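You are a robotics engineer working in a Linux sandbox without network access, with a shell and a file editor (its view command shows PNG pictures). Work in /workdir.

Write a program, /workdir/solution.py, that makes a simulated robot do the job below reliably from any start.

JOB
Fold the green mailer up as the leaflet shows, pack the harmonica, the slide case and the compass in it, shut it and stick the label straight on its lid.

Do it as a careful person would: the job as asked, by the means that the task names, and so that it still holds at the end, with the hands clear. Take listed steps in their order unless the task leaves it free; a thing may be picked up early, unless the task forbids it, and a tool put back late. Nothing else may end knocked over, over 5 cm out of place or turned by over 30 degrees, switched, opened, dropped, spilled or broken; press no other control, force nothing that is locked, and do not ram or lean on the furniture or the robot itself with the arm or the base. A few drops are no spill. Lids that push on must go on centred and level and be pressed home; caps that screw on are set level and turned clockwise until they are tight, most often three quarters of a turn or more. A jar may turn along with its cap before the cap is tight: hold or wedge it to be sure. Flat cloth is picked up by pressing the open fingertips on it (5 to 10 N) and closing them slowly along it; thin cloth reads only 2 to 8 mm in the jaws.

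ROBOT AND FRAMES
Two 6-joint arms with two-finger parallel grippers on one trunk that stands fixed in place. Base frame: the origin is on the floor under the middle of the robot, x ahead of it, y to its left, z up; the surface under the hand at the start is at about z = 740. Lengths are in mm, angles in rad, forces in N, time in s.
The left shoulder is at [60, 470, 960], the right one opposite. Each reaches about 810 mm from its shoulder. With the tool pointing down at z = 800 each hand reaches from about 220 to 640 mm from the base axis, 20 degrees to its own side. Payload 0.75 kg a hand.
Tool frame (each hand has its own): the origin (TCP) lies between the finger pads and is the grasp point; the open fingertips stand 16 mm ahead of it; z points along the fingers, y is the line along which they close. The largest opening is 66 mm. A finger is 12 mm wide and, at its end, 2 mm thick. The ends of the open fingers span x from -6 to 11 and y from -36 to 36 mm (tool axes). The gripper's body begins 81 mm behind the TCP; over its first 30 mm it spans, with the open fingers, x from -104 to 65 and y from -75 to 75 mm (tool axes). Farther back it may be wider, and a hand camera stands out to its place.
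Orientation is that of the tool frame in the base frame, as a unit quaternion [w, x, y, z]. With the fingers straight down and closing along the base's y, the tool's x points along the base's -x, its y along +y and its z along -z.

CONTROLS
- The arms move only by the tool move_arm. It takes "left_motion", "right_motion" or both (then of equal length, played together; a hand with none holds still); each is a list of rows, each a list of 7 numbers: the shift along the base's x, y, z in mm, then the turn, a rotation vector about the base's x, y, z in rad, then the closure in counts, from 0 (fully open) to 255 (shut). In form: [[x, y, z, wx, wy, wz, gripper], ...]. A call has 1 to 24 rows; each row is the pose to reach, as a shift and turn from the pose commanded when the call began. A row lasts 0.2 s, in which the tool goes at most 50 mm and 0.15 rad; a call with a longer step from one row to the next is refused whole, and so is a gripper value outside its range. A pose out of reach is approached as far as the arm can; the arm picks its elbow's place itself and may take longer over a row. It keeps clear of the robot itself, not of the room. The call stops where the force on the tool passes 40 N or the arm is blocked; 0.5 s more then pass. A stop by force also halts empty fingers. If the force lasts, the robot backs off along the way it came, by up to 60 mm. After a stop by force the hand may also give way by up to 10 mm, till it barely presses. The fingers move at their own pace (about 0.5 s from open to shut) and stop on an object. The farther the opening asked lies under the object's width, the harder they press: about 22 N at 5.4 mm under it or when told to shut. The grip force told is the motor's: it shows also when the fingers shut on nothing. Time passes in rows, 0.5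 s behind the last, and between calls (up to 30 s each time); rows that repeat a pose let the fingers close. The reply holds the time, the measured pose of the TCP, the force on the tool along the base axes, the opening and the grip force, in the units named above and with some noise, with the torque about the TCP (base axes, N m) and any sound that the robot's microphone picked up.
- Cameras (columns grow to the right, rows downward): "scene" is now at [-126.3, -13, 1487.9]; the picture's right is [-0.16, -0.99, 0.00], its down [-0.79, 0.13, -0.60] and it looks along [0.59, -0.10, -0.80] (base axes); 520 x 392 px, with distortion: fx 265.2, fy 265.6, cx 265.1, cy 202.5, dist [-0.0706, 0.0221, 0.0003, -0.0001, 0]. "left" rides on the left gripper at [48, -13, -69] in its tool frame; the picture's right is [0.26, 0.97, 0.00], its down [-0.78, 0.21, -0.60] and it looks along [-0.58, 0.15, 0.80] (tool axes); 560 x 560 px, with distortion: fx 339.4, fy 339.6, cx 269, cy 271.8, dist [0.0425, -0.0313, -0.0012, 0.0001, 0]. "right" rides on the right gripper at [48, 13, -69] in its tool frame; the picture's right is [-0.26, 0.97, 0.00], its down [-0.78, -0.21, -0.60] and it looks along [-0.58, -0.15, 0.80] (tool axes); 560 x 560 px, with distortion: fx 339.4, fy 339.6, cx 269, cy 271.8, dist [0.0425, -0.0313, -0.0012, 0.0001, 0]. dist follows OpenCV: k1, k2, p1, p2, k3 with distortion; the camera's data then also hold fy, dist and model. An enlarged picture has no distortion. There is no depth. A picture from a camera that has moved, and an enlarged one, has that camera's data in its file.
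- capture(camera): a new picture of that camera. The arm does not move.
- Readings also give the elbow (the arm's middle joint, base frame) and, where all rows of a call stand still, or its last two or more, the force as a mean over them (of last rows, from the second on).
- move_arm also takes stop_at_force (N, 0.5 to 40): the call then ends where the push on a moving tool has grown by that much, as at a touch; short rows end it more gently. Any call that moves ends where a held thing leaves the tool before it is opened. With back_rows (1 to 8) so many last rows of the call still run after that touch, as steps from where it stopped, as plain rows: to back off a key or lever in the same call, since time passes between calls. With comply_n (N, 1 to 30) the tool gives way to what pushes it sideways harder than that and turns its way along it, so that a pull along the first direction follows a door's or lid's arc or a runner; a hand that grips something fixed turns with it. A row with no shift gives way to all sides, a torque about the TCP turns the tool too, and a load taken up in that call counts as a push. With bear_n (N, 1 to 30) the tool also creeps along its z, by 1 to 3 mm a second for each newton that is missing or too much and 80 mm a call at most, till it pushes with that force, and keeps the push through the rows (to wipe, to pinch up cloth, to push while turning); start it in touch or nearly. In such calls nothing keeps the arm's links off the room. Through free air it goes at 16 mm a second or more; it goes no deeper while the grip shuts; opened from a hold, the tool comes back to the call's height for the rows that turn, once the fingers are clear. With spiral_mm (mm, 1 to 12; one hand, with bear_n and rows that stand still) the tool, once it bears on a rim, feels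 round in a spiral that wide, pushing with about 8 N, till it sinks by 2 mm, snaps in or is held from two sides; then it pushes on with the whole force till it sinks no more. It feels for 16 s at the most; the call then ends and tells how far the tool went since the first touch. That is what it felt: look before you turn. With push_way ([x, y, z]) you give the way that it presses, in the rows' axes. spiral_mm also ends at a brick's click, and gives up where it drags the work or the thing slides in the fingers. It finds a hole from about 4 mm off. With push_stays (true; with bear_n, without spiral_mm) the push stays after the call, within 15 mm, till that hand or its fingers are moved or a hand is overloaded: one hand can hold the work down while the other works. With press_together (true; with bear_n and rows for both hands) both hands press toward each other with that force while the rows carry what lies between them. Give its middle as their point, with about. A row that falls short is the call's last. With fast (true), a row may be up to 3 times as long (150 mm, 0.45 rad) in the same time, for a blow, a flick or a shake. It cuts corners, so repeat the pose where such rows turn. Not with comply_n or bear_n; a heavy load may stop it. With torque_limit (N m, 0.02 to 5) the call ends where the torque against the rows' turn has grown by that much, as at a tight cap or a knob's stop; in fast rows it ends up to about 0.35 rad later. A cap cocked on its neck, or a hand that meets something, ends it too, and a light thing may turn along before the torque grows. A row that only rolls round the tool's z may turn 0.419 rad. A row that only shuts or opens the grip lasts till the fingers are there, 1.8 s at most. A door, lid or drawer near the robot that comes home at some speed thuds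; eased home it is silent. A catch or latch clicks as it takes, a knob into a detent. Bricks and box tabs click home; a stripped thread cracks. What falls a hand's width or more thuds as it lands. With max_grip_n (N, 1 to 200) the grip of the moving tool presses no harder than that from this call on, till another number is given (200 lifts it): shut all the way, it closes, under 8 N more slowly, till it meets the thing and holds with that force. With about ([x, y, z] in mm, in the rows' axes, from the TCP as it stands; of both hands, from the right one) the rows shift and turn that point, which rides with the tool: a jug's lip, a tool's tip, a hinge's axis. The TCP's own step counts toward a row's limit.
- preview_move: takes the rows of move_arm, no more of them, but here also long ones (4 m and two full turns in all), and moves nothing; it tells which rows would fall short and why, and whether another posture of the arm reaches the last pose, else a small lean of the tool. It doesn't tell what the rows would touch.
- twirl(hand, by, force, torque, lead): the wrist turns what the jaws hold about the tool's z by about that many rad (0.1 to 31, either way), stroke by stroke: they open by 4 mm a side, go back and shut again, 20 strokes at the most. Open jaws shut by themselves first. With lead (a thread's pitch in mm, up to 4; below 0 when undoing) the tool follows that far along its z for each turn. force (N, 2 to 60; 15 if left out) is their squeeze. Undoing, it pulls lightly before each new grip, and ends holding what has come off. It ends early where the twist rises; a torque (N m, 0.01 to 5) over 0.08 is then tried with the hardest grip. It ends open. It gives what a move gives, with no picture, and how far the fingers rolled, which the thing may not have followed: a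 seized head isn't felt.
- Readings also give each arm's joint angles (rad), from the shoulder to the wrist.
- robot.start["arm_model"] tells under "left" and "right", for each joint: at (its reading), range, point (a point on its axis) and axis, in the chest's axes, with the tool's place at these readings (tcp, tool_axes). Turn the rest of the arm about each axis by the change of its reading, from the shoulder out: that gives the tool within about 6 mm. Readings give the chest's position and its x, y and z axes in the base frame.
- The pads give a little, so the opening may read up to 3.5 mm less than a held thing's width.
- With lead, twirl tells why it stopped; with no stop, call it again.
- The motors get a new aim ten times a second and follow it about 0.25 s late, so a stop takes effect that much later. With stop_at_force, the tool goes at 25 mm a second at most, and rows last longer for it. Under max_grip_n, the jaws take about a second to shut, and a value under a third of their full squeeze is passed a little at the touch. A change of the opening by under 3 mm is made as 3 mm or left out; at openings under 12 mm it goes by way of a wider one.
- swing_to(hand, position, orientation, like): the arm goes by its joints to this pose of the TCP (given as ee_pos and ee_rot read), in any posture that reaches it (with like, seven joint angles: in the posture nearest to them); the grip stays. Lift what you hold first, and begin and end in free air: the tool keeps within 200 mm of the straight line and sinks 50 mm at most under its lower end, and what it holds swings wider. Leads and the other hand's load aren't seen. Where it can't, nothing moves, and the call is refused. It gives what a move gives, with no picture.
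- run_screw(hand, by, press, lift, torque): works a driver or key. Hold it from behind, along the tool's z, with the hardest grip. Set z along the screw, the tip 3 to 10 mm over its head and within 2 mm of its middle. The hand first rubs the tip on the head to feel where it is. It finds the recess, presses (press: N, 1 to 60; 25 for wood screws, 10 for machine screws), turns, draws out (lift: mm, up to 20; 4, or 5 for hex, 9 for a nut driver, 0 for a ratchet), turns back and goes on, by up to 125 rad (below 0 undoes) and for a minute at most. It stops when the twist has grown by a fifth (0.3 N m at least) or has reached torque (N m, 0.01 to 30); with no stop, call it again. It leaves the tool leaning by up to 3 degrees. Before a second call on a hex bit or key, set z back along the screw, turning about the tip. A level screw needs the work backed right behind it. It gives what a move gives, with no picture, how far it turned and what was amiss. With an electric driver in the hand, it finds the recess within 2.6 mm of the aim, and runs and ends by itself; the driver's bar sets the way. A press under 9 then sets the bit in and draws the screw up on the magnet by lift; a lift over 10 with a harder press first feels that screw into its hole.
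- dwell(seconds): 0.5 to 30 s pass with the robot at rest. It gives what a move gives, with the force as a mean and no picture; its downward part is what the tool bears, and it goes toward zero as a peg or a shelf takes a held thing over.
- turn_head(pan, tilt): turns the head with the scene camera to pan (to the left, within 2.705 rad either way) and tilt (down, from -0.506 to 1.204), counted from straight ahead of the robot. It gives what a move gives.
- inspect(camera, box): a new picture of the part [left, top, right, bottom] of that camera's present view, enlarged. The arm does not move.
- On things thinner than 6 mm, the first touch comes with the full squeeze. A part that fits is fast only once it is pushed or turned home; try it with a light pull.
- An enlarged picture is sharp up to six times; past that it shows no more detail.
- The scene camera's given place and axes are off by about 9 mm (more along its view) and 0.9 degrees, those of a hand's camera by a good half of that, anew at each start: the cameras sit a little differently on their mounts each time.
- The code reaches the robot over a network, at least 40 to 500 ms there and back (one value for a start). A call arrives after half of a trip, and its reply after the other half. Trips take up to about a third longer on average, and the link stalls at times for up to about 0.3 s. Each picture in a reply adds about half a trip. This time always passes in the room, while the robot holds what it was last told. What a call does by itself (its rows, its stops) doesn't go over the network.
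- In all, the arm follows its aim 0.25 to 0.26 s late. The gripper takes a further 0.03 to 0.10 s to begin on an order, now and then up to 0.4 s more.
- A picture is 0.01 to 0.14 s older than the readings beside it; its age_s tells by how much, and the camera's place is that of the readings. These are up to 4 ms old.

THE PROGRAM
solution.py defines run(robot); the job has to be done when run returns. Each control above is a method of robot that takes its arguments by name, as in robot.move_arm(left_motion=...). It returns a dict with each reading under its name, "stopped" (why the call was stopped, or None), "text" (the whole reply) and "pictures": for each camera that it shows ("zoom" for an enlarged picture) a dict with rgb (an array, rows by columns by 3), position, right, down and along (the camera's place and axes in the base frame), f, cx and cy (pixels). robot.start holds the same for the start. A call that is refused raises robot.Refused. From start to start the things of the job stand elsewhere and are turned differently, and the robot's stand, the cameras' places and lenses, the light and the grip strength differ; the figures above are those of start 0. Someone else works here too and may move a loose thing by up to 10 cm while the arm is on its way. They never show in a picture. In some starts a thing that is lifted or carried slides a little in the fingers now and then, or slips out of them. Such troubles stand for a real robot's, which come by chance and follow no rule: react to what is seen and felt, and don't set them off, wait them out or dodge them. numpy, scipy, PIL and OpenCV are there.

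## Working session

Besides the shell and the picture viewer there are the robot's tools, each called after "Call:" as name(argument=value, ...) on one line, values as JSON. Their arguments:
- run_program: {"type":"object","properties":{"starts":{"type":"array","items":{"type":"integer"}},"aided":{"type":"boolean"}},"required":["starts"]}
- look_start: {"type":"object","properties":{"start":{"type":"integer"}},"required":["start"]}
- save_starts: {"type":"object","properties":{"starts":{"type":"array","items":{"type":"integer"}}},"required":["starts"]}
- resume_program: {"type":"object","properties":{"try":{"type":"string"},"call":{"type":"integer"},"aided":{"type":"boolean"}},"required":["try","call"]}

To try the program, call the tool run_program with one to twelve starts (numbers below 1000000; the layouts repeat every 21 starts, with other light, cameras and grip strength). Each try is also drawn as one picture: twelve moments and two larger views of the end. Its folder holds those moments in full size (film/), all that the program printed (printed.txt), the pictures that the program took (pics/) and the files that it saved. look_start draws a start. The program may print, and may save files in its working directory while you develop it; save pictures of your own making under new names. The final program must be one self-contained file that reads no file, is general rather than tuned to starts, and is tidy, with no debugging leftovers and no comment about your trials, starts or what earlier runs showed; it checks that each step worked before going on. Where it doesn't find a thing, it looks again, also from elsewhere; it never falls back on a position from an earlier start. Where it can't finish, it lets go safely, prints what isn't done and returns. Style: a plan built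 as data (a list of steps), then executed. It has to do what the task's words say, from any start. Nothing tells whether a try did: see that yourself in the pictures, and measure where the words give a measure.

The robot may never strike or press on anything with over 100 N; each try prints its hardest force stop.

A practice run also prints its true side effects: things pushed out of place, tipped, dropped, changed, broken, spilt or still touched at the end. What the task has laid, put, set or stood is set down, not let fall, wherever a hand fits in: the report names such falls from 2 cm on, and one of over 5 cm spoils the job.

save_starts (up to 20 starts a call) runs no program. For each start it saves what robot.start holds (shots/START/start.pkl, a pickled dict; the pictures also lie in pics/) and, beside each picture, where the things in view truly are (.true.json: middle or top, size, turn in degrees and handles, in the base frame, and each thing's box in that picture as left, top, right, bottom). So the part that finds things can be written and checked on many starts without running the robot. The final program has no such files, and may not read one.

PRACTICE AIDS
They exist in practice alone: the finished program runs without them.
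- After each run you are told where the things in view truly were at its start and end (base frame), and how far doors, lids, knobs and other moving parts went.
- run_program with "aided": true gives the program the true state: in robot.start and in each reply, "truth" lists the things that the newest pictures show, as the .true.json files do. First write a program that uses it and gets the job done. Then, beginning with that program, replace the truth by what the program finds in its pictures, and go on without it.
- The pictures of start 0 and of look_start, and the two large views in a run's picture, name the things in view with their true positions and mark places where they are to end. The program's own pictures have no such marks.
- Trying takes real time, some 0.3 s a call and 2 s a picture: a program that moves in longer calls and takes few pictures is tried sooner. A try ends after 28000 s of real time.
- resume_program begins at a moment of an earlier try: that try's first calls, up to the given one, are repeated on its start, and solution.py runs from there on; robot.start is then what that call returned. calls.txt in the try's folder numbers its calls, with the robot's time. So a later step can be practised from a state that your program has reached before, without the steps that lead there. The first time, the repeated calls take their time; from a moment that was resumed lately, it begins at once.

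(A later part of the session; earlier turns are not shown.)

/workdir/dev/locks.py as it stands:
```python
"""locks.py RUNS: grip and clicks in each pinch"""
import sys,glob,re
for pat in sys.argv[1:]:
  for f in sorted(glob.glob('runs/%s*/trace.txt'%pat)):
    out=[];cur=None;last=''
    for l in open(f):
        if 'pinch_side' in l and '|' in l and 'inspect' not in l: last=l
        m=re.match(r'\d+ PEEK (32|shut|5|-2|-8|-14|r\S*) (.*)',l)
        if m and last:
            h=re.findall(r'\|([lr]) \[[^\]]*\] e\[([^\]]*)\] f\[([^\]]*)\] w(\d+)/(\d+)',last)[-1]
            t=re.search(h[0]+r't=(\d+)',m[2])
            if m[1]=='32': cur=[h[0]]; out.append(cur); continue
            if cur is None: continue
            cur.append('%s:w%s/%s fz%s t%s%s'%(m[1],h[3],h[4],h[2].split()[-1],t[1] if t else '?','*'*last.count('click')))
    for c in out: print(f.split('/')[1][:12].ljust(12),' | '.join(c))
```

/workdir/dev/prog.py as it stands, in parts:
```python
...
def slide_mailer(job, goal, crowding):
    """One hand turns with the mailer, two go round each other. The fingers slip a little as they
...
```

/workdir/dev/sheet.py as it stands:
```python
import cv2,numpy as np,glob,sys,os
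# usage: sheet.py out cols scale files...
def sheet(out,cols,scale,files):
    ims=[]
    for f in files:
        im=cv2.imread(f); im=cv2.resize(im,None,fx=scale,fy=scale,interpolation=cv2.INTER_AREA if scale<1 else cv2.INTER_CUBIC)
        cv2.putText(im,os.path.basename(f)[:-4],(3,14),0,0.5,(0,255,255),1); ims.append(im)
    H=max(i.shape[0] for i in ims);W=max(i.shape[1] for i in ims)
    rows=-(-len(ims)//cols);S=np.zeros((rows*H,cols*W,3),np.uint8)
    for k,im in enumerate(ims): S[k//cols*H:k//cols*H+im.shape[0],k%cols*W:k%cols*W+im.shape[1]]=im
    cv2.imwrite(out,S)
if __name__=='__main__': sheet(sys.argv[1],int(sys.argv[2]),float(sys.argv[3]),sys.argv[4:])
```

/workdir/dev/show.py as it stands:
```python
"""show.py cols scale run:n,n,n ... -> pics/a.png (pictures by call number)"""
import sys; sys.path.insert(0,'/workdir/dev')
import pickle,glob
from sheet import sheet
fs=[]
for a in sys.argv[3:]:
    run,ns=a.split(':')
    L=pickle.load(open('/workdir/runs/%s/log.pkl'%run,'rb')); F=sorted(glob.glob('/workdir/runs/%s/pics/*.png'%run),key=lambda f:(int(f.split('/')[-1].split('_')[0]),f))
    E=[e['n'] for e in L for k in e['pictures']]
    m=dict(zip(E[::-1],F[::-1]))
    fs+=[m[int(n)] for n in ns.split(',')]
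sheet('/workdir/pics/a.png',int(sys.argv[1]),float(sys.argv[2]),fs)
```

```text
truly, at the end (base frame, mm): green mailer middle [394.0, 3.0, 741.0], turned -88.0 degrees; green mailer inside top [398.0, 3.0, 743.0], turned -88.0 degrees; label middle [398.0, -12.0, 799.0], turned -88.0 degrees; label feeder middle [401.0, 317.0, 777.0], turned -78.0 degrees; keepsake board middle [474.0, -429.0, 744.0], turned 122.0 degrees; green mailer left wall top middle [391.0, 98.0, 800.0], turned to 80.3 degrees (shut 90.0, open 0.0); green mailer right wall top middle [397.0, -92.0, 799.0], turned to 93.2 degrees (shut 90.0, open 0.0); green mailer left front ear middle [359.0, 97.0, 769.0], turned to 89.5 degrees (shut 90.0, open 0.0); green mailer left outer wall middle [391.0, 101.0, 771.0], turned to 89.6 degrees (shut 90.0, open 0.0); green mailer right front ear middle [365.0, -93.0, 769.0], turned to 89.5 degrees (shut 90.0, open 0.0); green mailer left inner wall middle [391.0, 94.0, 772.0], turned to 98.9 degrees (shut 90.0, open 0.0); green mailer left lid wing middle [392.0, 89.0, 776.0], turned to 92.6 degrees (shut 90.0, open 0.0); green mailer right outer wall middle [397.0, -96.0, 771.0], turned to 89.5 degrees (shut 90.0, open 0.0); green mailer left back ear middle [422.0, 99.0, 769.0], turned to 89.5 degrees (shut 90.0, open 0.0); green mailer right inner wall middle [397.0, -89.0, 771.0], turned to 86.1 degrees (shut 90.0, open 0.0); green mailer right lid wing middle [398.0, -83.0, 776.0], turned to 94.2 degrees (shut 90.0, open 0.0)
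truly, parts that move: green mailer back wall turns from 90 (shut) to 0 (open) degrees: -0 at the start, -0 to 138.3 on the way, 91 at the end; green mailer left back ear turns from 90 (shut) to 0 (open) degrees: 0 at the start, -1.2 to 151.8 on the way, 89.5 at the end; green mailer lid turns from 90 (shut) to 0 (open) degrees: -0 at the start, -4.1 to 91.5 on the way, 91.5 at the end; green mailer left outer wall turns from 90 (shut) to 0 (open) degrees: -0 at the start, -0 to 90.5 on the way, 89.6 at the end; green mailer right inner wall turns from 90 (shut) to 0 (open) degrees: 0 at the start, 0 to 109.1 on the way, 86.1 at the end; green mailer left lid wing turns from 90 (shut) to 0 (open) degrees: 0 at the start, -0.7 to 155.3 on the way, 92.6 at the end; green mailer left wall top turns from 90 (shut) to 0 (open) degrees: 0 at the start, -0.1 to 98.6 on the way, 80.3 at the end; green mailer right front ear turns from 90 (shut) to 0 (open) degrees: -0 at the start, -12.5 to 146.8 on the way, 89.5 at the end
ok to 18 @703 397,5,-87.8 d[ 0.6 -0.2 -0.1] F=90/? B=90/? L=93/? T=90/? lfe=90/89 lbe=90/? lo=90/89 lr=180/80+98 lw=93/92 rfe=89/89 rbe=90/? ro=90/89 rr=180/93+-1 rw=95/?

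start 105: the program ran to its end; ended at 1280 s after 762 calls; force stops 0; side effects: none; picture: runs/110_start105/film.png
truly, at the start (base frame, mm): green mailer middle [363.0, -69.0, 741.0], turned -113.0 degrees; harmonica middle [482.0, -531.0, 757.0], turned -179.0 degrees; green mailer inside top [367.0, -71.0, 743.0], turned -113.0 degrees; slide case middle [508.0, -362.0, 756.0], turned -178.0 degrees; compass middle [465.0, -445.0, 756.0], turned 158.0 degrees; label middle [400.0, 259.0, 815.0], turned -92.0 degrees; green mailer left front ear middle [333.0, 74.0, 741.0], turned to -0.0 degrees (shut 90.0, open 0.0); green mailer left outer wall middle [413.0, 48.0, 741.0], turned to -0.0 degrees (shut 90.0, open 0.0); green mailer front wall middle [285.0, -36.0, 741.0], turned to 0.0 degrees (shut 90.0, open 0.0); green mailer left wall top middle [426.0, 78.0, 741.0], turned to 0.0 degrees (shut 90.0, open 0.0); green mailer left inner wall middle [438.0, 107.0, 741.0], turned to 0.0 degrees (shut 90.0, open 0.0); green mailer left back ear middle [488.0, 8.0, 741.0], turned to 0.0 degrees (shut 90.0, open 0.0); green mailer back wall middle [442.0, -103.0, 741.0], turned to -0.0 degrees (shut 90.0, open 0.0); green mailer right inner wall middle [289.0, -246.0, 741.0], turned to 0.0 degrees (shut 90.0, open 0.0); green mailer right front ear middle [239.0, -147.0, 741.0], turned to -0.0 degrees (shut 90.0, open 0.0); green mailer right wall top middle [301.0, -216.0, 741.0], turned to 0.0 degrees (shut 90.0, open 0.0)
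truly, at the end (base frame, mm): green mailer middle [393.0, 0.0, 741.0], turned -88.0 degrees; green mailer inside top [397.0, 0.0, 743.0], turned -88.0 degrees; slide case middle [379.0, 33.0, 751.0], turned 92.0 degrees; compass middle [386.0, -36.0, 751.0], turned 71.0 degrees; label middle [399.0, -15.0, 799.0], turned -87.0 degrees; label feeder middle [445.0, 258.0, 777.0], turned -92.0 degrees; keepsake board middle [485.0, -446.0, 744.0], turned 178.0 degrees; green mailer left wall top middle [389.0, 95.0, 800.0], turned to 79.7 degrees (shut 90.0, open 0.0); green mailer right wall top middle [397.0, -95.0, 799.0], turned to 93.2 degrees (shut 90.0, open 0.0); green mailer left front ear middle [357.0, 93.0, 769.0], turned to 89.5 degrees (shut 90.0, open 0.0); green mailer left outer wall middle [388.0, 98.0, 771.0], turned to 89.6 degrees (shut 90.0, open 0.0); green mailer right front ear middle [365.0, -97.0, 769.0], turned to 89.5 degrees (shut 90.0, open 0.0); green mailer left inner wall middle [389.0, 91.0, 772.0], turned to 99.5 degrees (shut 90.0, open 0.0); green mailer right outer wall middle [397.0, -99.0, 771.0], turned to 89.5 degrees (shut 90.0, open 0.0); green mailer left lid wing middle [390.0, 85.0, 776.0], turned to 95.6 degrees (shut 90.0, open 0.0); green mailer left back ear middle [420.0, 96.0, 769.0], turned to 89.5 degrees (shut 90.0, open 0.0)
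truly, parts that move: green mailer left front ear turns from 90 (shut) to 0 (open) degrees: -0 at the start, -18.7 to 152.3 on the way, 89.5 at the end; green mailer left outer wall turns from 90 (shut) to 0 (open) degrees: -0 at the start, -0 to 90.5 on the way, 89.6 at the end; green mailer front wall turns from 90 (shut) to 0 (open) degrees: 0 at the start, 0 to 143 on the way, 89.4 at the end; green mailer left wall top turns from 90 (shut) to 0 (open) degrees: 0 at the start, -0.1 to 98.8 on the way, 79.7 at the end; green mailer left inner wall turns from 90 (shut) to 0 (open) degrees: 0 at the start, 0 to 108.1 on the way, 99.5 at the end; green mailer left back ear turns from 90 (shut) to 0 (open) degrees: 0 at the start, -1.2 to 153.4 on the way, 89.5 at the end; green mailer back wall turns from 90 (shut) to 0 (open) degrees: -0 at the start, -0 to 138.1 on the way, 90.9 at the end; green mailer right inner wall turns from 90 (shut) to 0 (open) degrees: 0 at the start, 0 to 109.3 on the way, 86.1 at the end
ok to 18 @762 398,3,-87.6 d[-0.7 -0.2  0.4] F=90/? B=90/? L=93/? T=90/? lfe=90/89 lbe=90/? lo=90/89 lr=180/79+99 lw=94/95 rfe=88/89 rbe=89/? ro=90/89 rr=180/93+-1 rw=93/?

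start 106: the program ran to its end; ended at 1403 s after 682 calls; force stops 1, the hardest at 40 N; side effects: none; picture: runs/110_start106/film.png
truly, at the start (base frame, mm): green mailer middle [341.0, -29.0, 741.0], turned -77.0 degrees; harmonica middle [454.0, -462.0, 757.0], turned -168.0 degrees; green mailer inside top [345.0, -28.0, 743.0], turned -77.0 degrees; slide case middle [447.0, -291.0, 756.0], turned -167.0 degrees; compass middle [421.0, -381.0, 756.0], turned 169.0 degrees; label middle [363.0, 381.0, 815.0], turned -98.0 degrees; green mailer left outer wall middle [311.0, 95.0, 741.0], turned to -0.0 degrees (shut 90.0, open 0.0); green mailer back wall middle [424.0, -9.0, 741.0], turned to -0.0 degrees (shut 90.0, open 0.0); green mailer left back ear middle [395.0, 107.0, 741.0], turned to 0.0 degrees (shut 90.0, open 0.0); green mailer left wall top middle [304.0, 127.0, 741.0], turned to 0.0 degrees (shut 90.0, open 0.0); green mailer front wall middle [258.0, -48.0, 741.0], turned to 0.0 degrees (shut 90.0, open 0.0); green mailer left front ear middle [231.0, 68.0, 741.0], turned to -0.0 degrees (shut 90.0, open 0.0); green mailer left inner wall middle [297.0, 158.0, 741.0], turned to 0.0 degrees (shut 90.0, open 0.0); green mailer lid middle [506.0, 11.0, 741.0], turned to -0.0 degrees (shut 90.0, open 0.0); green mailer left lid wing middle [482.0, 116.0, 741.0], turned to 0.0 degrees (shut 90.0, open 0.0); keepsake board middle [441.0, -378.0, 744.0], turned -171.0 degrees
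truly, at the end (base frame, mm): green mailer middle [401.0, 20.0, 741.0], turned -83.0 degrees; green mailer inside top [405.0, 21.0, 743.0], turned -83.0 degrees; slide case middle [383.0, 51.0, 751.0], turned 97.0 degrees; compass middle [396.0, -16.0, 751.0], turned -94.0 degrees; label middle [406.0, 7.0, 799.0], turned -83.0 degrees; label feeder middle [407.0, 375.0, 777.0], turned -98.0 degrees; keepsake board middle [441.0, -378.0, 744.0], turned -171.0 degrees; green mailer left wall top middle [390.0, 115.0, 800.0], turned to 81.0 degrees (shut 90.0, open 0.0); green mailer left front ear middle [358.0, 111.0, 769.0], turned to 89.5 degrees (shut 90.0, open 0.0); green mailer left outer wall middle [389.0, 118.0, 771.0], turned to 89.6 degrees (shut 90.0, open 0.0); green mailer left inner wall middle [390.0, 111.0, 772.0], turned to 98.2 degrees (shut 90.0, open 0.0); green mailer left lid wing middle [391.0, 105.0, 776.0], turned to 95.4 degrees (shut 90.0, open 0.0); green mailer left back ear middle [420.0, 119.0, 769.0], turned to 89.5 degrees (shut 90.0, open 0.0); green mailer right wall top middle [413.0, -74.0, 799.0], turned to 93.4 degrees (shut 90.0, open 0.0); green mailer right front ear middle [381.0, -78.0, 769.0], turned to 89.5 degrees (shut 90.0, open 0.0); green mailer right outer wall middle [414.0, -77.0, 771.0], turned to 89.5 degrees (shut 90.0, open 0.0)
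truly, parts that move: green mailer left outer wall turns from 90 (shut) to 0 (open) degrees: -0 at the start, -0 to 90.5 on the way, 89.6 at the end; green mailer back wall turns from 90 (shut) to 0 (open) degrees: -0 at the start, -0.7 to 138.1 on the way, 91 at the end; green mailer left back ear turns from 90 (shut) to 0 (open) degrees: 0 at the start, -1.2 to 154.2 on the way, 89.5 at the end; green mailer left wall top turns from 90 (shut) to 0 (open) degrees: 0 at the start, -0.3 to 98.1 on the way, 81 at the end; green mailer front wall turns from 90 (shut) to 0 (open) degrees: 0 at the start, 0 to 142.5 on the way, 89.4 at the end; green mailer left front ear turns from 90 (shut) to 0 (open) degrees: -0 at the start, -17.2 to 151.8 on the way, 89.5 at the end; green mailer left inner wall turns from 90 (shut) to 0 (open) degrees: 0 at the start, -0.3 to 104 on the way, 98.2 at the end; green mailer lid turns from 90 (shut) to 0 (open) degrees: -0 at the start, -3.5 to 91.5 on the way, 91.4 at the end
116 raise_front:1389>nip_front:1377 stopped in row 12 (right hand): the force on the tool passed its limit at 40 N (the readings are from after the stop)
Trouble while trying to raise the front wall: stopped in row 12 (right hand): the force on the tool passed its limit at 40 N (the readings are from after the stop); the commanded pose is now the measured one
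ok to 18 @682 400,18,-82.9 d[0.3 0.4 0. ] F=90/? B=90/? L=93/? T=90/? lfe=90/89 lbe=90/89 lo=90/89 lr=180/81+98 lw=96/95 rfe=91/89 rbe=93/? ro=90/? rr=180/93+-1 rw=93/?

start 107: the program ran to its end; ended at 1116 s after 659 calls; force stops 0; side effects: none; picture: runs/110_start107/film.png
truly, at the start (base frame, mm): green mailer middle [337.0, -54.0, 741.0], turned -115.0 degrees; harmonica middle [458.0, -453.0, 757.0], turned -136.0 degrees; green mailer inside top [340.0, -55.0, 743.0], turned -115.0 degrees; slide case middle [362.0, -311.0, 756.0], turned -135.0 degrees; compass middle [387.0, -401.0, 756.0], turned -159.0 degrees; label middle [402.0, 387.0, 815.0], turned -112.0 degrees; green mailer front wall middle [260.0, -18.0, 741.0], turned to 0.0 degrees (shut 90.0, open 0.0); green mailer left front ear middle [311.0, 90.0, 741.0], turned to -0.0 degrees (shut 90.0, open 0.0); green mailer left outer wall middle [391.0, 62.0, 741.0], turned to -0.0 degrees (shut 90.0, open 0.0); green mailer left wall top middle [405.0, 91.0, 741.0], turned to 0.0 degrees (shut 90.0, open 0.0); green mailer right front ear middle [210.0, -126.0, 741.0], turned to -0.0 degrees (shut 90.0, open 0.0); green mailer back wall middle [414.0, -90.0, 741.0], turned to -0.0 degrees (shut 90.0, open 0.0); green mailer left inner wall middle [418.0, 120.0, 741.0], turned to 0.0 degrees (shut 90.0, open 0.0); green mailer left back ear middle [464.0, 19.0, 741.0], turned to 0.0 degrees (shut 90.0, open 0.0); green mailer right outer wall middle [283.0, -169.0, 741.0], turned to -0.0 degrees (shut 90.0, open 0.0); keepsake board middle [402.0, -388.0, 744.0], turned -139.0 degrees
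truly, at the end (base frame, mm): green mailer middle [406.0, 11.0, 741.0], turned -88.0 degrees; green mailer inside top [410.0, 11.0, 743.0], turned -88.0 degrees; slide case middle [387.0, 44.0, 751.0], turned 93.0 degrees; compass middle [393.0, -23.0, 751.0], turned -38.0 degrees; label middle [410.0, -4.0, 799.0], turned -88.0 degrees; label feeder middle [444.0, 370.0, 777.0], turned -112.0 degrees; keepsake board middle [402.0, -388.0, 744.0], turned -139.0 degrees; green mailer left wall top middle [402.0, 106.0, 800.0], turned to 80.7 degrees (shut 90.0, open 0.0); green mailer left front ear middle [370.0, 105.0, 769.0], turned to 89.5 degrees (shut 90.0, open 0.0); green mailer left outer wall middle [402.0, 110.0, 771.0], turned to 89.6 degrees (shut 90.0, open 0.0); green mailer left inner wall middle [402.0, 103.0, 772.0], turned to 98.5 degrees (shut 90.0, open 0.0); green mailer left lid wing middle [403.0, 97.0, 776.0], turned to 94.4 degrees (shut 90.0, open 0.0); green mailer right wall top middle [409.0, -84.0, 799.0], turned to 93.7 degrees (shut 90.0, open 0.0); green mailer left back ear middle [433.0, 108.0, 769.0], turned to 89.5 degrees (shut 90.0, open 0.0); green mailer right front ear middle [378.0, -85.0, 769.0], turned to 89.5 degrees (shut 90.0, open 0.0); green mailer right outer wall middle [409.0, -87.0, 771.0], turned to 89.5 degrees (shut 90.0, open 0.0)
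truly, parts that move: green mailer front wall turns from 90 (shut) to 0 (open) degrees: 0 at the start, 0 to 142 on the way, 89.4 at the end; green mailer left front ear turns from 90 (shut) to 0 (open) degrees: -0 at the start, -15.1 to 151.4 on the way, 89.5 at the end; green mailer left outer wall turns from 90 (shut) to 0 (open) degrees: -0 at the start, -0 to 90.5 on the way, 89.6 at the end; green mailer left wall top turns from 90 (shut) to 0 (open) degrees: 0 at the start, -0.1 to 98 on the way, 80.7 at the end; green mailer right front ear turns from 90 (shut) to 0 (open) degrees: -0 at the start, -15.1 to 149.6 on the way, 89.5 at the end; green mailer back wall turns from 90 (shut) to 0 (open) degrees: -0 at the start, -0 to 138.1 on the way, 90.9 at the end; green mailer left inner wall turns from 90 (shut) to 0 (open) degrees: 0 at the start, -0.1 to 105 on the way, 98.5 at the end; green mailer left back ear turns from 90 (shut) to 0 (open) degrees: 0 at the start, -1.2 to 152 on the way, 89.5 at the end
ok to 18 @659 408,13,-87.4 d[-0.7  1.1  0.1] F=90/? B=90/? L=99/? T=90/? lfe=90/89 lbe=90/89 lo=90/89 lr=180/80+98 lw=95/94 rfe=92/89 rbe=91/? ro=90/? rr=180/93+-1 rw=92/?

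start 108: the program ran to its end; ended at 1299 s after 755 calls; force stops 0; side effects: none; picture: runs/110_start108/film.png
truly, at the start (base frame, mm): green mailer middle [341.0, -36.0, 741.0], turned -76.0 degrees; harmonica middle [459.0, -432.0, 757.0], turned 110.0 degrees; green mailer inside top [345.0, -35.0, 743.0], turned -76.0 degrees; slide case middle [628.0, -401.0, 756.0], turned 111.0 degrees; compass middle [535.0, -388.0, 756.0], turned 87.0 degrees; label middle [419.0, 265.0, 815.0], turned -90.0 degrees; green mailer left outer wall middle [310.0, 87.0, 741.0], turned to -0.0 degrees (shut 90.0, open 0.0); green mailer left front ear middle [230.0, 59.0, 741.0], turned to -0.0 degrees (shut 90.0, open 0.0); green mailer left wall top middle [302.0, 119.0, 741.0], turned to 0.0 degrees (shut 90.0, open 0.0); green mailer front wall middle [258.0, -57.0, 741.0], turned to 0.0 degrees (shut 90.0, open 0.0); green mailer left inner wall middle [294.0, 150.0, 741.0], turned to 0.0 degrees (shut 90.0, open 0.0); green mailer left back ear middle [393.0, 100.0, 741.0], turned to 0.0 degrees (shut 90.0, open 0.0); green mailer back wall middle [424.0, -15.0, 741.0], turned to -0.0 degrees (shut 90.0, open 0.0); green mailer left lid wing middle [480.0, 110.0, 741.0], turned to 0.0 degrees (shut 90.0, open 0.0); green mailer right front ear middle [288.0, -173.0, 741.0], turned to -0.0 degrees (shut 90.0, open 0.0); green mailer right outer wall middle [372.0, -160.0, 741.0], turned to -0.0 degrees (shut 90.0, open 0.0)
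truly, at the end (base frame, mm): green mailer middle [388.0, 16.0, 741.0], turned -85.0 degrees; harmonica middle [424.0, 15.0, 752.0], turned -82.0 degrees; green mailer inside top [392.0, 17.0, 743.0], turned -85.0 degrees; label middle [389.0, 1.0, 799.0], turned -84.0 degrees; label feeder middle [464.0, 265.0, 777.0], turned -90.0 degrees; keepsake board middle [541.0, -407.0, 744.0], turned 107.0 degrees; green mailer left wall top middle [379.0, 111.0, 800.0], turned to 79.5 degrees (shut 90.0, open 0.0); green mailer left front ear middle [347.0, 108.0, 769.0], turned to 89.5 degrees (shut 90.0, open 0.0); green mailer left outer wall middle [378.0, 114.0, 771.0], turned to 89.6 degrees (shut 90.0, open 0.0); green mailer left inner wall middle [379.0, 107.0, 772.0], turned to 99.7 degrees (shut 90.0, open 0.0); green mailer left lid wing middle [380.0, 102.0, 776.0], turned to 94.1 degrees (shut 90.0, open 0.0); green mailer left back ear middle [410.0, 114.0, 769.0], turned to 89.5 degrees (shut 90.0, open 0.0); green mailer right wall top middle [397.0, -78.0, 800.0], turned to 89.1 degrees (shut 90.0, open 0.0); green mailer right front ear middle [365.0, -81.0, 769.0], turned to 89.5 degrees (shut 90.0, open 0.0); green mailer right outer wall middle [397.0, -82.0, 771.0], turned to 89.5 degrees (shut 90.0, open 0.0); green mailer right inner wall middle [396.0, -75.0, 771.0], turned to 90.2 degrees (shut 90.0, open 0.0)
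truly, parts that move: green mailer left outer wall turns from 90 (shut) to 0 (open) degrees: -0 at the start, -0 to 90.4 on the way, 89.6 at the end; green mailer left front ear turns from 90 (shut) to 0 (open) degrees: -0 at the start, -12.3 to 152.1 on the way, 89.5 at the end; green mailer left wall top turns from 90 (shut) to 0 (open) degrees: 0 at the start, 0 to 98.1 on the way, 79.5 at the end; green mailer front wall turns from 90 (shut) to 0 (open) degrees: 0 at the start, 0 to 140.7 on the way, 89.4 at the end; green mailer left inner wall turns from 90 (shut) to 0 (open) degrees: 0 at the start, 0 to 107.7 on the way, 99.7 at the end; green mailer left back ear turns from 90 (shut) to 0 (open) degrees: 0 at the start, -1.2 to 149.3 on the way, 89.5 at the end; green mailer back wall turns from 90 (shut) to 0 (open) degrees: -0 at the start, -0 to 138 on the way, 91 at the end; green mailer left lid wing turns from 90 (shut) to 0 (open) degrees: 0 at the start, 0 to 157.9 on the way, 94.1 at the end
ok to 18 @755 395,19,-84.2 d[-0.6  0.3  0.5] F=90/? B=90/? L=93/? T=90/? lfe=90/89 lbe=90/89 lo=90/89 lr=180/79+99 lw=95/94 rfe=88/89 rbe=90/? ro=90/? rr=180/89+-1 rw=94/?
```

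View /workdir/runs/110_start106/film.png

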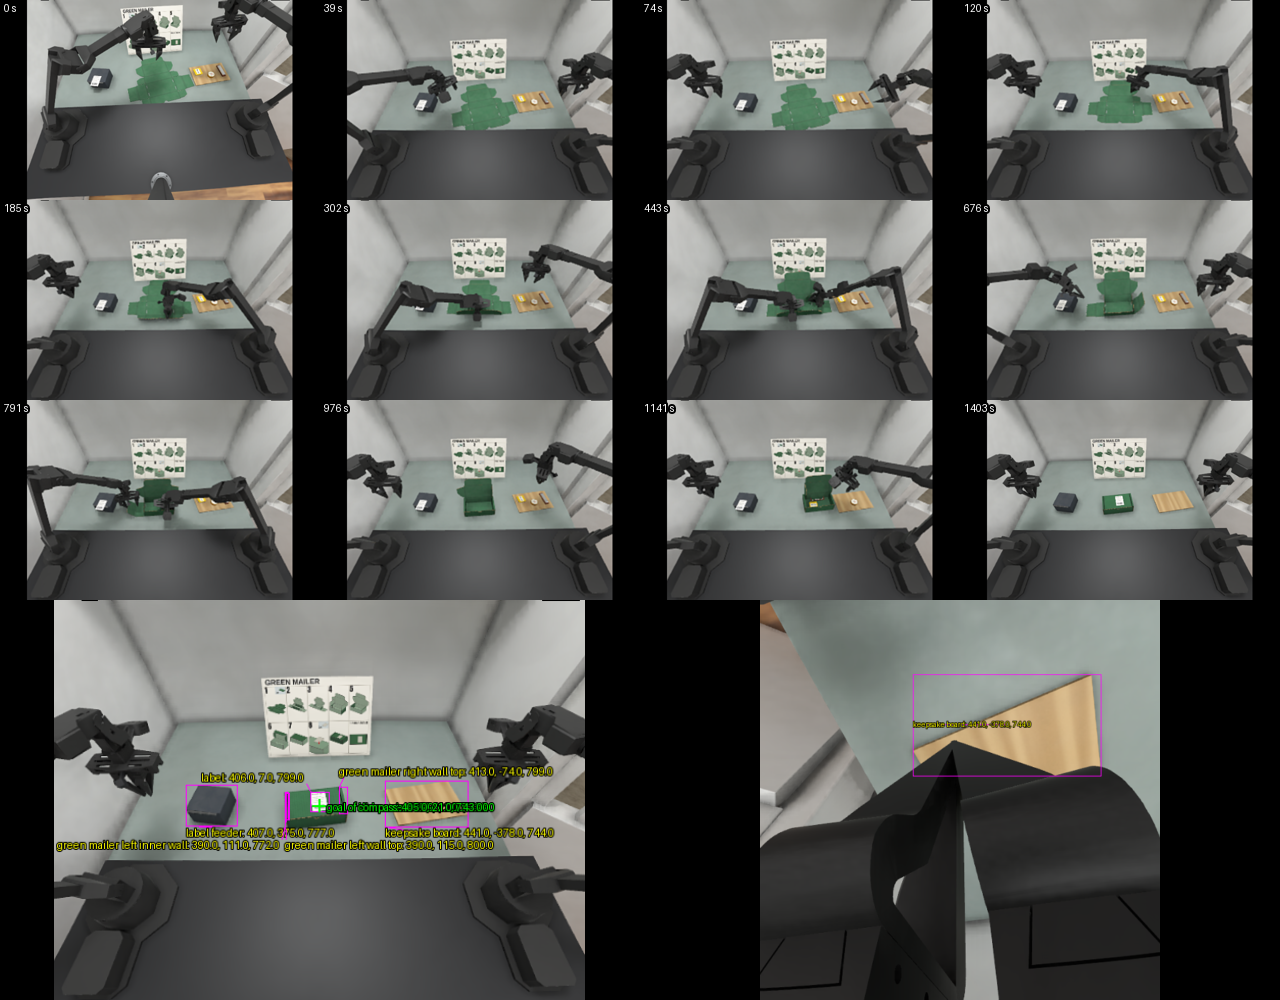

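```bash
cd /workdir; python3 dev/locks.py 110 | cut -c1-200; for d in runs/110_*; do echo $d $(grep -c "nip_front:.*wait" $d/trace.txt) nips $(grep -c "pry:.*wait" $d/trace.txt) pries $(grep -c "slide_mailer.*lift_off" $d/trace.txt) slides; grep -h NOTE $d/trace.txt | grep -E "in hand|green" | grep -v Hold| cut -c1-60 | awk '{printf "%s; ", $0}' | sed -E 's/([0-9]\.[0-9]{2})[0-9]+/\1/g; s/NOTE //g' | cut -c1-260; echo; done; sed -n '/^10[5-9] \|^11[0-9] /p' runs/110_start106/trace.txt | cut -c1-200
```

```text
110_start100 r | shut:w9/30 fz-2 t70 | 5:w9/30 fz15 t70 | -2:w8/30 fz12 t77 | -8:w10/30 fz13 t79**
110_start100 r | shut:w9/30 fz0 t72 | 5:w9/30 fz17 t72 | -2:w8/30 fz10 t79** | shut:w34/0 fz-4 t79
110_start101 r | shut:w13/19 fz0 t71 | shut:w10/22 fz-2 t69 | 5:w9/20 fz15 t74 | -2:w9/19 fz15 t79**
110_start101 l | shut:w10/17 fz-4 t69 | 5:w9/15 fz17 t74 | -2:w8/22 fz12 t81** | shut:w34/0 fz-3 t81
110_start102 r | shut:w9/31 fz-1 t71 | 5:w9/31 fz18 t72 | -2:w8/29 fz14 t79**
110_start102 r | shut:w9/29 fz-3 t73 | 5:w9/30 fz16 t73 | -2:w8/28 fz11 t80** | shut:w34/0 fz-3 t80
110_start103 r | shut:w9/33 fz-5 t74 | 5:w9/33 fz18 t74 | -2:w8/33 fz14 t79**
110_start103 r | shut:w9/30 fz-2 t75 | 5:w9/31 fz16 t75 | -2:w8/28 fz12 t80** | shut:w34/0 fz-3 t80
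110_start104 r | shut:w9/25 fz-3 t71 | 5:w9/25 fz18 t71 | -2:w8/23 fz13 t79**
110_start104 l | shut:w9/31 fz-2 t72 | 5:w9/30 fz16 t72 | -2:w8/29 fz15 t80** | shut:w34/0 fz-4 t80
110_start105 r | shut:w9/29 fz-3 t70 | 5:w9/30 fz17 t70 | -2:w8/28 fz14 t78 | -8:w10/33 fz13 t80**
110_start105 l | shut:w9/28 fz0 t72 | 5:w9/30 fz14 t72 | -2:w8/28 fz13 t79** | shut:w34/0 fz-3 t79
110_start106 r | shut:w9/33 fz0 t74 | 5:w9/33 fz14 t74 | -2:w8/33 fz9 t80**
110_start106 r | shut:w9/33 fz-4 t76 | 5:w9/33 fz15 t76 | -2:w8/33 fz12 t80** | shut:w34/0 fz-4 t81
110_start107 r | shut:w9/33 fz-4 t71 | 5:w9/33 fz16 t71 | -2:w8/33 fz12 t77 | -8:w10/33 fz15 t79**
110_start107 l | shut:w9/28 fz-3 t75 | 5:w9/28 fz20 t75 | -2:w8/27 fz13 t80** | shut:w34/0 fz-5 t80
110_start108 r | shut:w9/32 fz0 t70 | 5:w9/32 fz15 t70 | -2:w8/31 fz12 t78 | -8:w10/33 fz14 t80**
110_start108 l | shut:w9/33 fz-5 t72 | 5:w9/33 fz17 t72 | -2:w8/33 fz13 t80** | shut:w34/0 fz-4 t79
110_start50  r | shut:w10/26 fz0 t69 | 5:w9/24 fz18 t72 | -2:w9/23 fz12 t79**
110_start50  r | shut:w9/32 fz0 t73 | 5:w9/32 fz13 t73 | -2:w8/32 fz12 t80** | shut:w34/0 fz-2 t80
runs/110_start100 1 nips 3 pries 7 slides
557 in hand 0.22 0.0 0.0; 567 harmonica green 0.54; 590 in hand 0.57 -2.0 1.0; 598 slide case green 0.0; 619 in hand 0.58 -2.0 1.0; 627 compass green 0.18; 

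runs/110_start101 1 nips 3 pries 5 slides
499 in hand 0.39 -1.0 2.0; 509 harmonica green 0.58; 525 in hand 0.78 -1.0 1.0; 533 slide case green 0.0; 550 in hand 0.50 -1.0 -2.0; 558 compass green 0.08; 

runs/110_start102 1 nips 3 pries 6 slides
527 in hand 0.52 -4.0 3.0; 537 harmonica green 0.59; 558 in hand 0.82 0.0 0.0; 566 slide case green 0.0; 584 in hand 0.48 -1.0 -1.0; 592 compass green 0.08; 

runs/110_start103 2 nips 3 pries 4 slides
510 in hand 0.48 -5.0 0.0; 520 harmonica green 0.54; 540 in hand 0.83 -2.0 1.0; 548 slide case green 0.0; 566 in hand 0.56 -2.0 0.0; 574 compass green 0.16; 

runs/110_start104 1 nips 3 pries 6 slides
525 in hand 0.60 -6.0 1.0; 538 harmonica green 0.60; 561 in hand 0.80 -1.0 1.0; 569 slide case green 0.0; 587 in hand 0.53 -1.0 -1.0; 595 compass green 0.07; 

runs/110_start105 2 nips 3 pries 9 slides
588 in hand 0.72 -5.0 0.0; 598 harmonica green 0.41; 619 in hand 0.73 -1.0 0.0; 627 slide case green 0.0; 648 in hand 0.55 -1.0 0.0; 656 compass green 0.13; 

runs/110_start106 1 nips 3 pries 4 slides
512 in hand 0.44 -4.0 2.0; 522 harmonica green 0.54; 543 in hand 0.72 -1.0 1.0; 551 slide case green 0.0; 568 in hand 0.37 -1.0 -1.0; 576 compass green 0.13; 

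runs/110_start107 1 nips 3 pries 4 slides
485 in hand 0.67 -12.0 2.0; 495 harmonica green 0.70; 513 in hand 0.82 -2.0 -1.0; 521 slide case green 0.0; 537 in hand 0.42 -2.0 -2.0; 545 compass green 0.08; 

runs/110_start108 2 nips 4 pries 7 slides
578 in hand 0.52 -3.0 1.0; 588 harmonica green 0.64; 611 in hand 0.85 -1.0 0.0; 619 slide case green 0.0; 637 in hand 0.51 0.0 -1.0; 645 compass green 0.11; 

runs/110_start50 1 nips 3 pries 7 slides
551 in hand 0.18 7.0 2.0; 561 harmonica green 0.63; 578 in hand 0.79 -2.0 0.0; 586 slide case green 0.0; 604 in hand 0.50 -3.0 0.0; 612 compass green 0.17; 

107 inspect raise_front:1392>look:1038>zoom:1020 
107 LOOK 385,0,-90.1 d[ 0.1  0.8 -0.1] F=7/? 
111 inspect raise_front:1389>nip_front:1371>hover:1115>confirm:1109>look:1038>zoom:1020 
111 LOOK 385,0,-90.1 d[ 0.2  0.6 -0.1] F=7/6 lr=0/0+-1 
112 175 raise_front:1389>nip_front:1372  |r [ 45 -87   8] e[-0.1 -0.9 -0.2] f[-3  1  2] w66/0 
113 inspect raise_front:1389>nip_front:1373>confirm:1109>look:1038>zoom:1020 
113 LOOK 385,0,-90.1 d[ 0.2  0.7 -0.1] F=7/6 lr=0/0+-1 
114 178 raise_front:1389>nip_front:1375  |r [ 45 -87   3] e[ 0.3 -1.3  0.1] f[-6  3 26] w65/0 
115 180 raise_front:1389>nip_front:1376  |r [ 45 -89   3] e[ 0.2 -4.   0.1] f[ 3 -6 20] w56/9 
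116 184 raise_front:1389>nip_front:1377  |r [ 48 -80  18] e[ 2.5 -1.3 -2.6] f[-7  8  5] w56/12 stopped in row 12 (right hand): the force on the tool passed its limit at 40 N (the readings are from aft
119 188 let_go:2029  |r [ 47 -79  22] e[-0.9  1.2  4.3] f[-7  7 -2] w66/0 
```

```bash
cd /workdir; python3 dev/show.py 3 .9 110_start107:485,495 110_start108:588 110_start105:598 110_start50:551,561; cat src/30_vision.py src/40_things.py
```

```text
# ---------------------------------------------------------------- pictures

def camera_axes(view):
    u, _, v = np.linalg.svd(np.c_[view["right"], view["down"], view["along"]])
    return u @ v


def placed(view, position, axes):
    return {**view, "position": position, "right": axes[:, 0], "down": axes[:, 1], "along": axes[:, 2]}


def nudged(view, change):
    """The view with its camera turned by change[:3] and shifted by change[3:]."""
    return placed(view, view["position"] + change[3:], spin(change[:3]) @ camera_axes(view))


def project(view, points):
    ray = (np.asarray(points, float) - view["position"]) @ camera_axes(view)
    x, y = ray[..., 0] / ray[..., 2], ray[..., 1] / ray[..., 2]
    if view.get("dist") is not None:
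        k1, k2, p1, p2, k3 = view["dist"]
        r = x * x + y * y
        gain = 1 + k1 * r + k2 * r ** 2 + k3 * r ** 3
        x, y = (x * gain + 2 * p1 * x * y + p2 * (r + 2 * x * x),
                y * gain + p1 * (r + 2 * y * y) + 2 * p2 * x * y)
    return np.stack([view["f"] * x + view["cx"], view.get("fy", view["f"]) * y + view["cy"]], -1)


def blur(image, sigma):
    return cv2.GaussianBlur(np.asarray(image, np.float32), (0, 0), sigma)


def blobs(mask, size):
    """The parts of a mask that are at least size pixels thick."""
    return cv2.morphologyEx(mask.astype(np.uint8), cv2.MORPH_OPEN, np.ones((size, size)))


def arm_region(view, rig):
    """Where the hands and forearms may be in a view."""
    region = np.zeros(view["rgb"].shape[:2], np.uint8)
    for side, arm in rig.arms.items():
        (centres,), radii = arm_balls(side, (arm.joints + arm.offsets)[None], arm.width)
        sizes = (radii + 8) * view["f"] / np.linalg.norm(centres - view["position"], axis=1)
        for centre, size in zip(np.int32(project(view, centres)).tolist(), sizes):
            cv2.circle(region, centre, int(size), 1, -1)
    return region > 0


def green_and_hidden(view, arms=np.False_):
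    """How much each pixel is green card (0 to 1), and where an arm hides the card."""
    rgb = blur(view["rgb"], .6)
    light = rgb.mean(-1)
    green = rgb[..., 1] - (rgb[..., 0] + rgb[..., 2]) / 2
    tint = blur(green, 1) / (blur(light, 1) + 8)
    plain = tint < .2
    table = plain & ~arms if (plain & ~arms).sum() > 500 else plain
    bright = table & (light >= np.percentile(light[table], 55))
    table_tint, table_light = np.median(tint[bright]), np.median(light[bright])
    grey = (tint < table_tint - .025) & (arms | (light < .85 * table_light))
    hidden = cv2.dilate(blobs(plain & (grey | (light < .66 * table_light)), 7), np.ones((7, 7)))
    level = np.clip((green / (light + 8) - table_tint - .07) / .18, 0, 1)
    return level * (rgb[..., 0] < rgb[..., 1]), hidden > 0


def green_backdrop(view):
    """Points behind the work that look green in a view, as the leaflet's drawings do."""
    points = lattice([660], range(-400, 400, 3), range(745, 1100, 3))
    return points[map_coordinates(green_and_hidden(view)[0], project(view, points).T[::-1], order=1) > .15]


# ---------------------------------------------------------------- following the mailer

POSE = ("x", "y", "yaw")


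def distance(state, other):
    """About how far the mailer's corners lie apart in two states."""
    return np.linalg.norm([(state[name] - other[name]) * scale for name, scale in zip(POSE, (1, 1, 1.75))])


class Tracker:
    """Fits a drawing of the mailer to one picture, but for the backdrop and the room between the
    covered points. A state is a dict of x, y, yaw and the folds."""

    def __init__(self, view, rig, backdrop, covered=()):
        self.view, self.arms = view, arm_region(view, rig)
        self.green, hidden = green_and_hidden(view, self.arms)
        self.weight = np.float32(~hidden)
        for x, y in np.int32(project(view, backdrop)).tolist():
            cv2.circle(self.weight, (x, y), int(view["f"] / 250), 0, -1)
        if len(covered):
            cv2.fillConvexPoly(self.weight, cv2.convexHull(np.int32(project(view, covered))), 0)

    def frames(self, state):
        rot, origin = frame((state["x"], state["y"], np.radians(state["yaw"])))
        return {name: (rot @ r, rot @ t + origin) for name, (r, t) in fold_frames(state).items()}

    def cuts_in_view(self, state):
        """For each panel, the pieces of cut edge that face the camera and that no panel hides."""
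        frames, eye = self.frames(state), self.view["position"]
        middles = np.vstack([at_height(CUTS[n][:, :2].mean(1), CARD / 2) @ r.T + t for n, (r, t) in frames.items()])
        normals = np.vstack([at_height(CUTS[n][:, 2], 0) @ r.T for n, (r, _) in frames.items()])
        seen = ((eye - middles) * normals).sum(1) > 0
        for name, (rot, shift) in frames.items():
            points, ways = (middles - shift) @ rot, (eye - middles) @ rot
            share = (CARD / 2 - points[:, 2]) / (ways[:, 2] + 1e-9)
            seen &= ~((share > .002) & within(PANELS[name].outline, points + share[:, None] * ways))
        stops = np.cumsum([len(CUTS[name]) for name in frames])[:-1]
        return {name: CUTS[name][mask] for name, mask in zip(frames, np.split(seen, stops))}

    def draw(self, state, cuts):
        """The mailer's green faces as 1, with the table and the brown cut edges as 0."""
        faces, edges = [], []
        for name, (rot, shift) in self.frames(state).items():
            outline, ends = PANELS[name].outline, cuts[name][:, :2]
            faces.append(np.vstack([at_height(outline, 0), at_height(outline, CARD)]) @ rot.T + shift)
            edges.append(np.hstack([at_height(ends, .5), at_height(ends[:, ::-1], CARD - .5)]) @ rot.T + shift)
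        image = np.zeros(self.green.shape, np.uint8)
        pixels = np.int32(project(self.view, np.vstack(faces)) * 16)
        for corners in np.split(pixels, np.cumsum([len(f) for f in faces])[:-1]):
            cv2.fillConvexPoly(image, cv2.convexHull(corners), 1, shift=4)
        cv2.fillPoly(image, np.int32(project(self.view, np.vstack(edges)) * 16), 0, shift=4)
        return image

    def difference(self, state, cuts, sigma):
        step = max(1, int(sigma))
        image = (self.draw(state, cuts) - self.green) * self.weight
        return blur(cv2.resize(image, None, fx=1 / step, fy=1 / step, interpolation=cv2.INTER_AREA),
                    sigma / step).ravel() * step

    def cost(self, state, sigma=2):
        return float((self.difference(state, self.cuts_in_view(state), sigma) ** 2).sum())

    def scan(self, state, names):
        """The state with the best angles of these folds, sought coarsely together and then finely one by one."""
        for group, step in [(names, 10), *[([name], 3) for name in names]]:
            choices = product(*[range(0, 190 if "roll" in name else 125, step) for name in group])
            state = min(({**state, **dict(zip(group, angles))} for angles in choices), key=self.cost)
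        return state

    def jump(self, state):
        """The state shifted and turned to where it covers most of the picture's green."""
        small = dict(dsize=None, fx=.25, fy=.25, interpolation=cv2.INTER_AREA)
        pad = 40
        score = np.pad(cv2.resize((2 * self.green - 1) * self.weight, **small), pad)
        here = np.array([state["x"], state["y"], TABLE])
        pixels_per_mm = (project(self.view, here + np.eye(3)[:2]) - project(self.view, here)).T
        best = []
        for turn in range(-42, 43, 6):
            turned = {**state, "yaw": state["yaw"] + turn}
            shape = cv2.resize(np.float32(self.draw(turned, self.cuts_in_view(turned))), **small)
            _, peak, _, at = cv2.minMaxLoc(cv2.matchTemplate(score, shape, cv2.TM_CCORR))
            dx, dy = np.linalg.solve(pixels_per_mm, (np.array(at) - pad) * 4.0)
            best.append((peak, {**turned, "x": state["x"] + dx, "y": state["y"] + dy}))
        return max(best, key=lambda b: b[0])[1]

    def refine(self, state, spread, sigmas=(8, 8, 4, 4, 2, 2)):
        """Gauss-Newton on the values named in spread, each held to its start by that spread."""
        names, start = list(spread), dict(state)
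        pull = np.array([1 / spread[n] for n in names])
        for sigma in sigmas:
            cuts = self.cuts_in_view(state)
            error = self.difference(state, cuts, sigma)
            columns = []
            for name in names:
                d = (1 + sigma / 4) * (.4 if name == "yaw" else .8 if name in POSE else 1.5)
                low, high = (self.difference({**state, name: state[name] + e}, cuts, sigma) for e in (-d, d))
                columns.append((high - low) / (2 * d))
            slope, moved = np.array(columns), np.array([state[n] - start[n] for n in names])
            change = np.linalg.solve(slope @ slope.T / 4 + np.diag(pull ** 2), -slope @ error / 4 - pull ** 2 * moved)
            state = {**state, **{n: state[n] + c for n, c in zip(names, change)}}
        return state

    def follow(self, state, changed, spread):
        """Scan the changed folds and refine the state, over again while that moves the mailer."""
        for _ in range(4):
            before, state = state, self.refine(self.scan(state, changed), spread)
            if distance(before, state) < (3 if changed else 8):
                break
        return state

    def misfit(self, state):
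        """The area in which drawing and picture plainly differ, as a share of the green."""
        error = (self.draw(state, self.cuts_in_view(state)) - self.green) * self.weight
        return blobs((error < -.7) | (error > .7) & ~self.arms, 5).sum() / max(1, self.green.sum())


# ---------------------------------------------------------------- finding the other things

class Block(namedtuple("Block", "pose size base")):
    """An upright box that stands base mm above the table. Its length lies along its frame's x."""

    def points(self):
        spans = [np.linspace(-s / 2, s / 2, int(s / 12) + 2) for s in self.size]
        return to_world(self.pose, lattice(*spans) + [0, 0, self.base + self.size[2] / 2])

    def covers(self, point):
        return (abs(to_local(self.pose, point)[:2]) < np.array(self.size[:2]) / 2).all()


Patch = namedtuple("Patch", "pose length width fullness")
Item = namedtuple("Item", "size round inset coloured colour")
ITEMS = {
    "harmonica": Item((100, 27, 18), False, (86, 23), (5, 13), lambda top: (top.red - .8 * top.yellow - .1) / .12),
    "slide case": Item((54, 54, 17), False, (44, 27), (0, 7), lambda top: (top.yellow - abs(top.red) - .22) / .2),
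    "compass": Item((50, 50, 16), True, (47, 47), (1, 14), lambda top: (top.yellow + top.red - .7) / .2),
}
BOARD_TOP = 8
LABEL_SIZE = (50, 76, 1)
FEEDER_SIZE = (120, 118, 75)
FEEDER_BEHIND_LABEL = 45
WHOLE_TABLE = ((180, -700), (800, 700))


def white_balanced(rgb):
    """A picture without the camera's colour cast, which its nearly grey parts tell."""
    sample = rgb[::4, ::4].reshape(-1, 3) + 1
    grey = sample[np.ptp(sample, axis=1) < .25 * sample.mean(1)].sum(0) + 1
    return rgb * np.float32(grey.mean() / grey)


class TopView:
    """The colours of a picture on a level grid, height mm above the table, between two corners."""

    def __init__(self, view, corners, height, pitch=.5):
        (x0, y0), (x1, y1) = corners
        self.pitch = pitch
        cells = np.dstack(np.meshgrid(np.arange(x0, x1, pitch), np.arange(y0, y1, pitch)))
        self.grid = at_height(cells, TABLE + height)
        pixels = np.float32(project(view, self.grid))
        pixels[(self.grid - view["position"]) @ view["along"] < 30] = -9
        red, green, blue = cv2.split(cv2.remap(white_balanced(blur(view["rgb"], .7)), pixels, None, cv2.INTER_LINEAR))
        self.light = (red + green + blue) / 3
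        self.yellow = (np.minimum(red, green) - blue) / (self.light + 10)
        self.red = (red - green) / (self.light + 10)
        self.wood = (self.yellow > .17) & (self.red > .12)

    def patches(self, mask, thinnest, gap):
        """The rectangles round the parts of a mask that are thick enough, joined over gaps."""
        mask = blobs(mask, int(thinnest / self.pitch))
        count, labels = cv2.connectedComponents(cv2.dilate(mask, np.ones((int(gap / self.pitch) + 1,) * 2)))
        found = []
        for k in range(1, count):
            hull = cv2.convexHull(np.float32(self.grid[(labels == k) & (mask > 0)][:, :2]))
            (x, y), (a, b), angle = cv2.minAreaRect(hull)
            found.append(Patch(np.array([x, y, np.radians(angle + 90 * (a < b))]), max(a, b), min(a, b),
                               cv2.contourArea(hull) / (a * b + 1)))
        return found


def best_patch(patches, length, width, tolerance):
    def misfit(patch):
        return max(abs(patch.length - length), abs(patch.width - width))

    return min((p for p in patches if misfit(p) < tolerance), key=misfit, default=None)


def draw_item(item, yaw, slant, pitch):
    """An item's coloured rim and sides as a view with this slant shows them at the level of its top."""
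    def outline(size):
        corners = [cos_sin(a) for a in range(0, 360, 10)] if item.round else [(1, 1), (-1, 1), (-1, -1), (1, -1)]
        return (np.array(corners) * size[:2] / 2) @ rot_z(yaw)[:2, :2].T

    half = int((max(item.size) / 2 + 18) / pitch)
    image = np.zeros((2 * half + 1, 2 * half + 1), np.uint8)
    for size, depths, value in ((item.size, item.coloured, 1), (item.inset, (0, item.coloured[0]), 0)):
        points = np.vstack([outline(size) + slant * depth for depth in depths])
        cv2.fillConvexPoly(image, cv2.convexHull(np.int32((points / pitch + half) * 16)), value, shift=4)
    return blur(image, 1)


def match_item(view, item, corners, base, yaws, pitch, reach=np.inf):
    """How well, and at which pose, an item's drawing fits between two corners, within reach of their middle."""
    top = TopView(view, corners, base + item.size[2], pitch)
    allowed = (abs(top.grid[..., :2] - np.mean(corners, 0)) < reach).all(-1)
    colour = blur(np.clip(item.colour(top), 0, 1), 1)
    ray = view["position"] - top.grid.mean((0, 1))
    fits = []
    for yaw in yaws:
        drawing = draw_item(item, yaw, ray[:2] / ray[2], pitch)
        shared, own = (cv2.filter2D(a, -1, b, borderType=cv2.BORDER_CONSTANT) for a, b in (
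            (colour, drawing), (colour ** 2, np.float32(blur(drawing, 4 / pitch) > .01))))
        scores = allowed * 2 * shared / (own + (drawing ** 2).sum())
        at = np.unravel_index(scores.argmax(), scores.shape)
        fits.append((scores[at], *top.grid[at][:2], np.radians(yaw)))
    return max(fits)


def around(place, reach):
    return np.array(place[:2]) + np.outer([-1, 1], [reach, reach])


def find_item(view, name, corners, least_fit):
    """An item as a block that lies on the board or on the table, or None."""
    item, base = ITEMS[name], BOARD_TOP
    _, *place, yaw = match_item(view, item, corners, base, range(0, 1 if item.round else 180, 6), 1.5)
    near = around(place, max(item.size) / 2 + 20)
    if TopView(view, near, base, 2).wood.mean() < .15:
        base = 0
    yaws = [0] if item.round else np.degrees(yaw) + np.arange(-6, 7)
    fit, *pose = match_item(view, item, near, base, yaws, .5)
    return Block(np.array(pose), item.size, base) if fit > least_fit else None


def find_label(view, corners, height=FEEDER_SIZE[2]):
    """The pose of the label at a height, with y along it and away from the robot, or None."""
    top = TopView(view, corners, height)
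    paper = cv2.morphologyEx(top.light, cv2.MORPH_CLOSE, np.ones((7, 7)))
    patches = [patch for share in (.9, .85, .78, .7)
               for patch in top.patches(paper > share * np.percentile(paper, 99.5), 1.5, 0)]
    patch = best_patch(patches, *LABEL_SIZE[1::-1], 9)
    return patch and np.array([*patch.pose[:2], (patch.pose[2] + np.pi / 2) % np.pi - np.pi])


def feeder_under(label):
    """The feeder together with the label that hangs over its front."""
    depth = FEEDER_BEHIND_LABEL + (FEEDER_SIZE[1] + LABEL_SIZE[1]) / 2
    middle = to_world(label, [0, (depth - LABEL_SIZE[1]) / 2, 0])
    return Block(np.r_[middle[:2], label[2]], (FEEDER_SIZE[0], depth, FEEDER_SIZE[2]), 0)


def find_board(view):
    top = TopView(view, WHOLE_TABLE, BOARD_TOP, 2)
    patch = best_patch(top.patches(top.wood, 10, 0), 260, 160, 70)
    return patch and Block(patch.pose, (patch.length, patch.width, BOARD_TOP), 0)


def leaflet_points(view):
    """Points that fill the room above the pale paper at the back of the table."""
    top = TopView(view, ((560, -350), (780, 350)), 0, 3)
    pale = (top.light > 1.25 * np.percentile(top.light, 35)) & (top.yellow < .15)
    paper = blobs(cv2.morphologyEx(np.uint8(pale), cv2.MORPH_CLOSE, np.ones((5, 5))), 7)
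    foot = top.grid[::4, ::4][paper[::4, ::4] > 0]
    return (foot + np.arange(0, 200, 25)[:, None, None] * UP).reshape(-1, 3)
```

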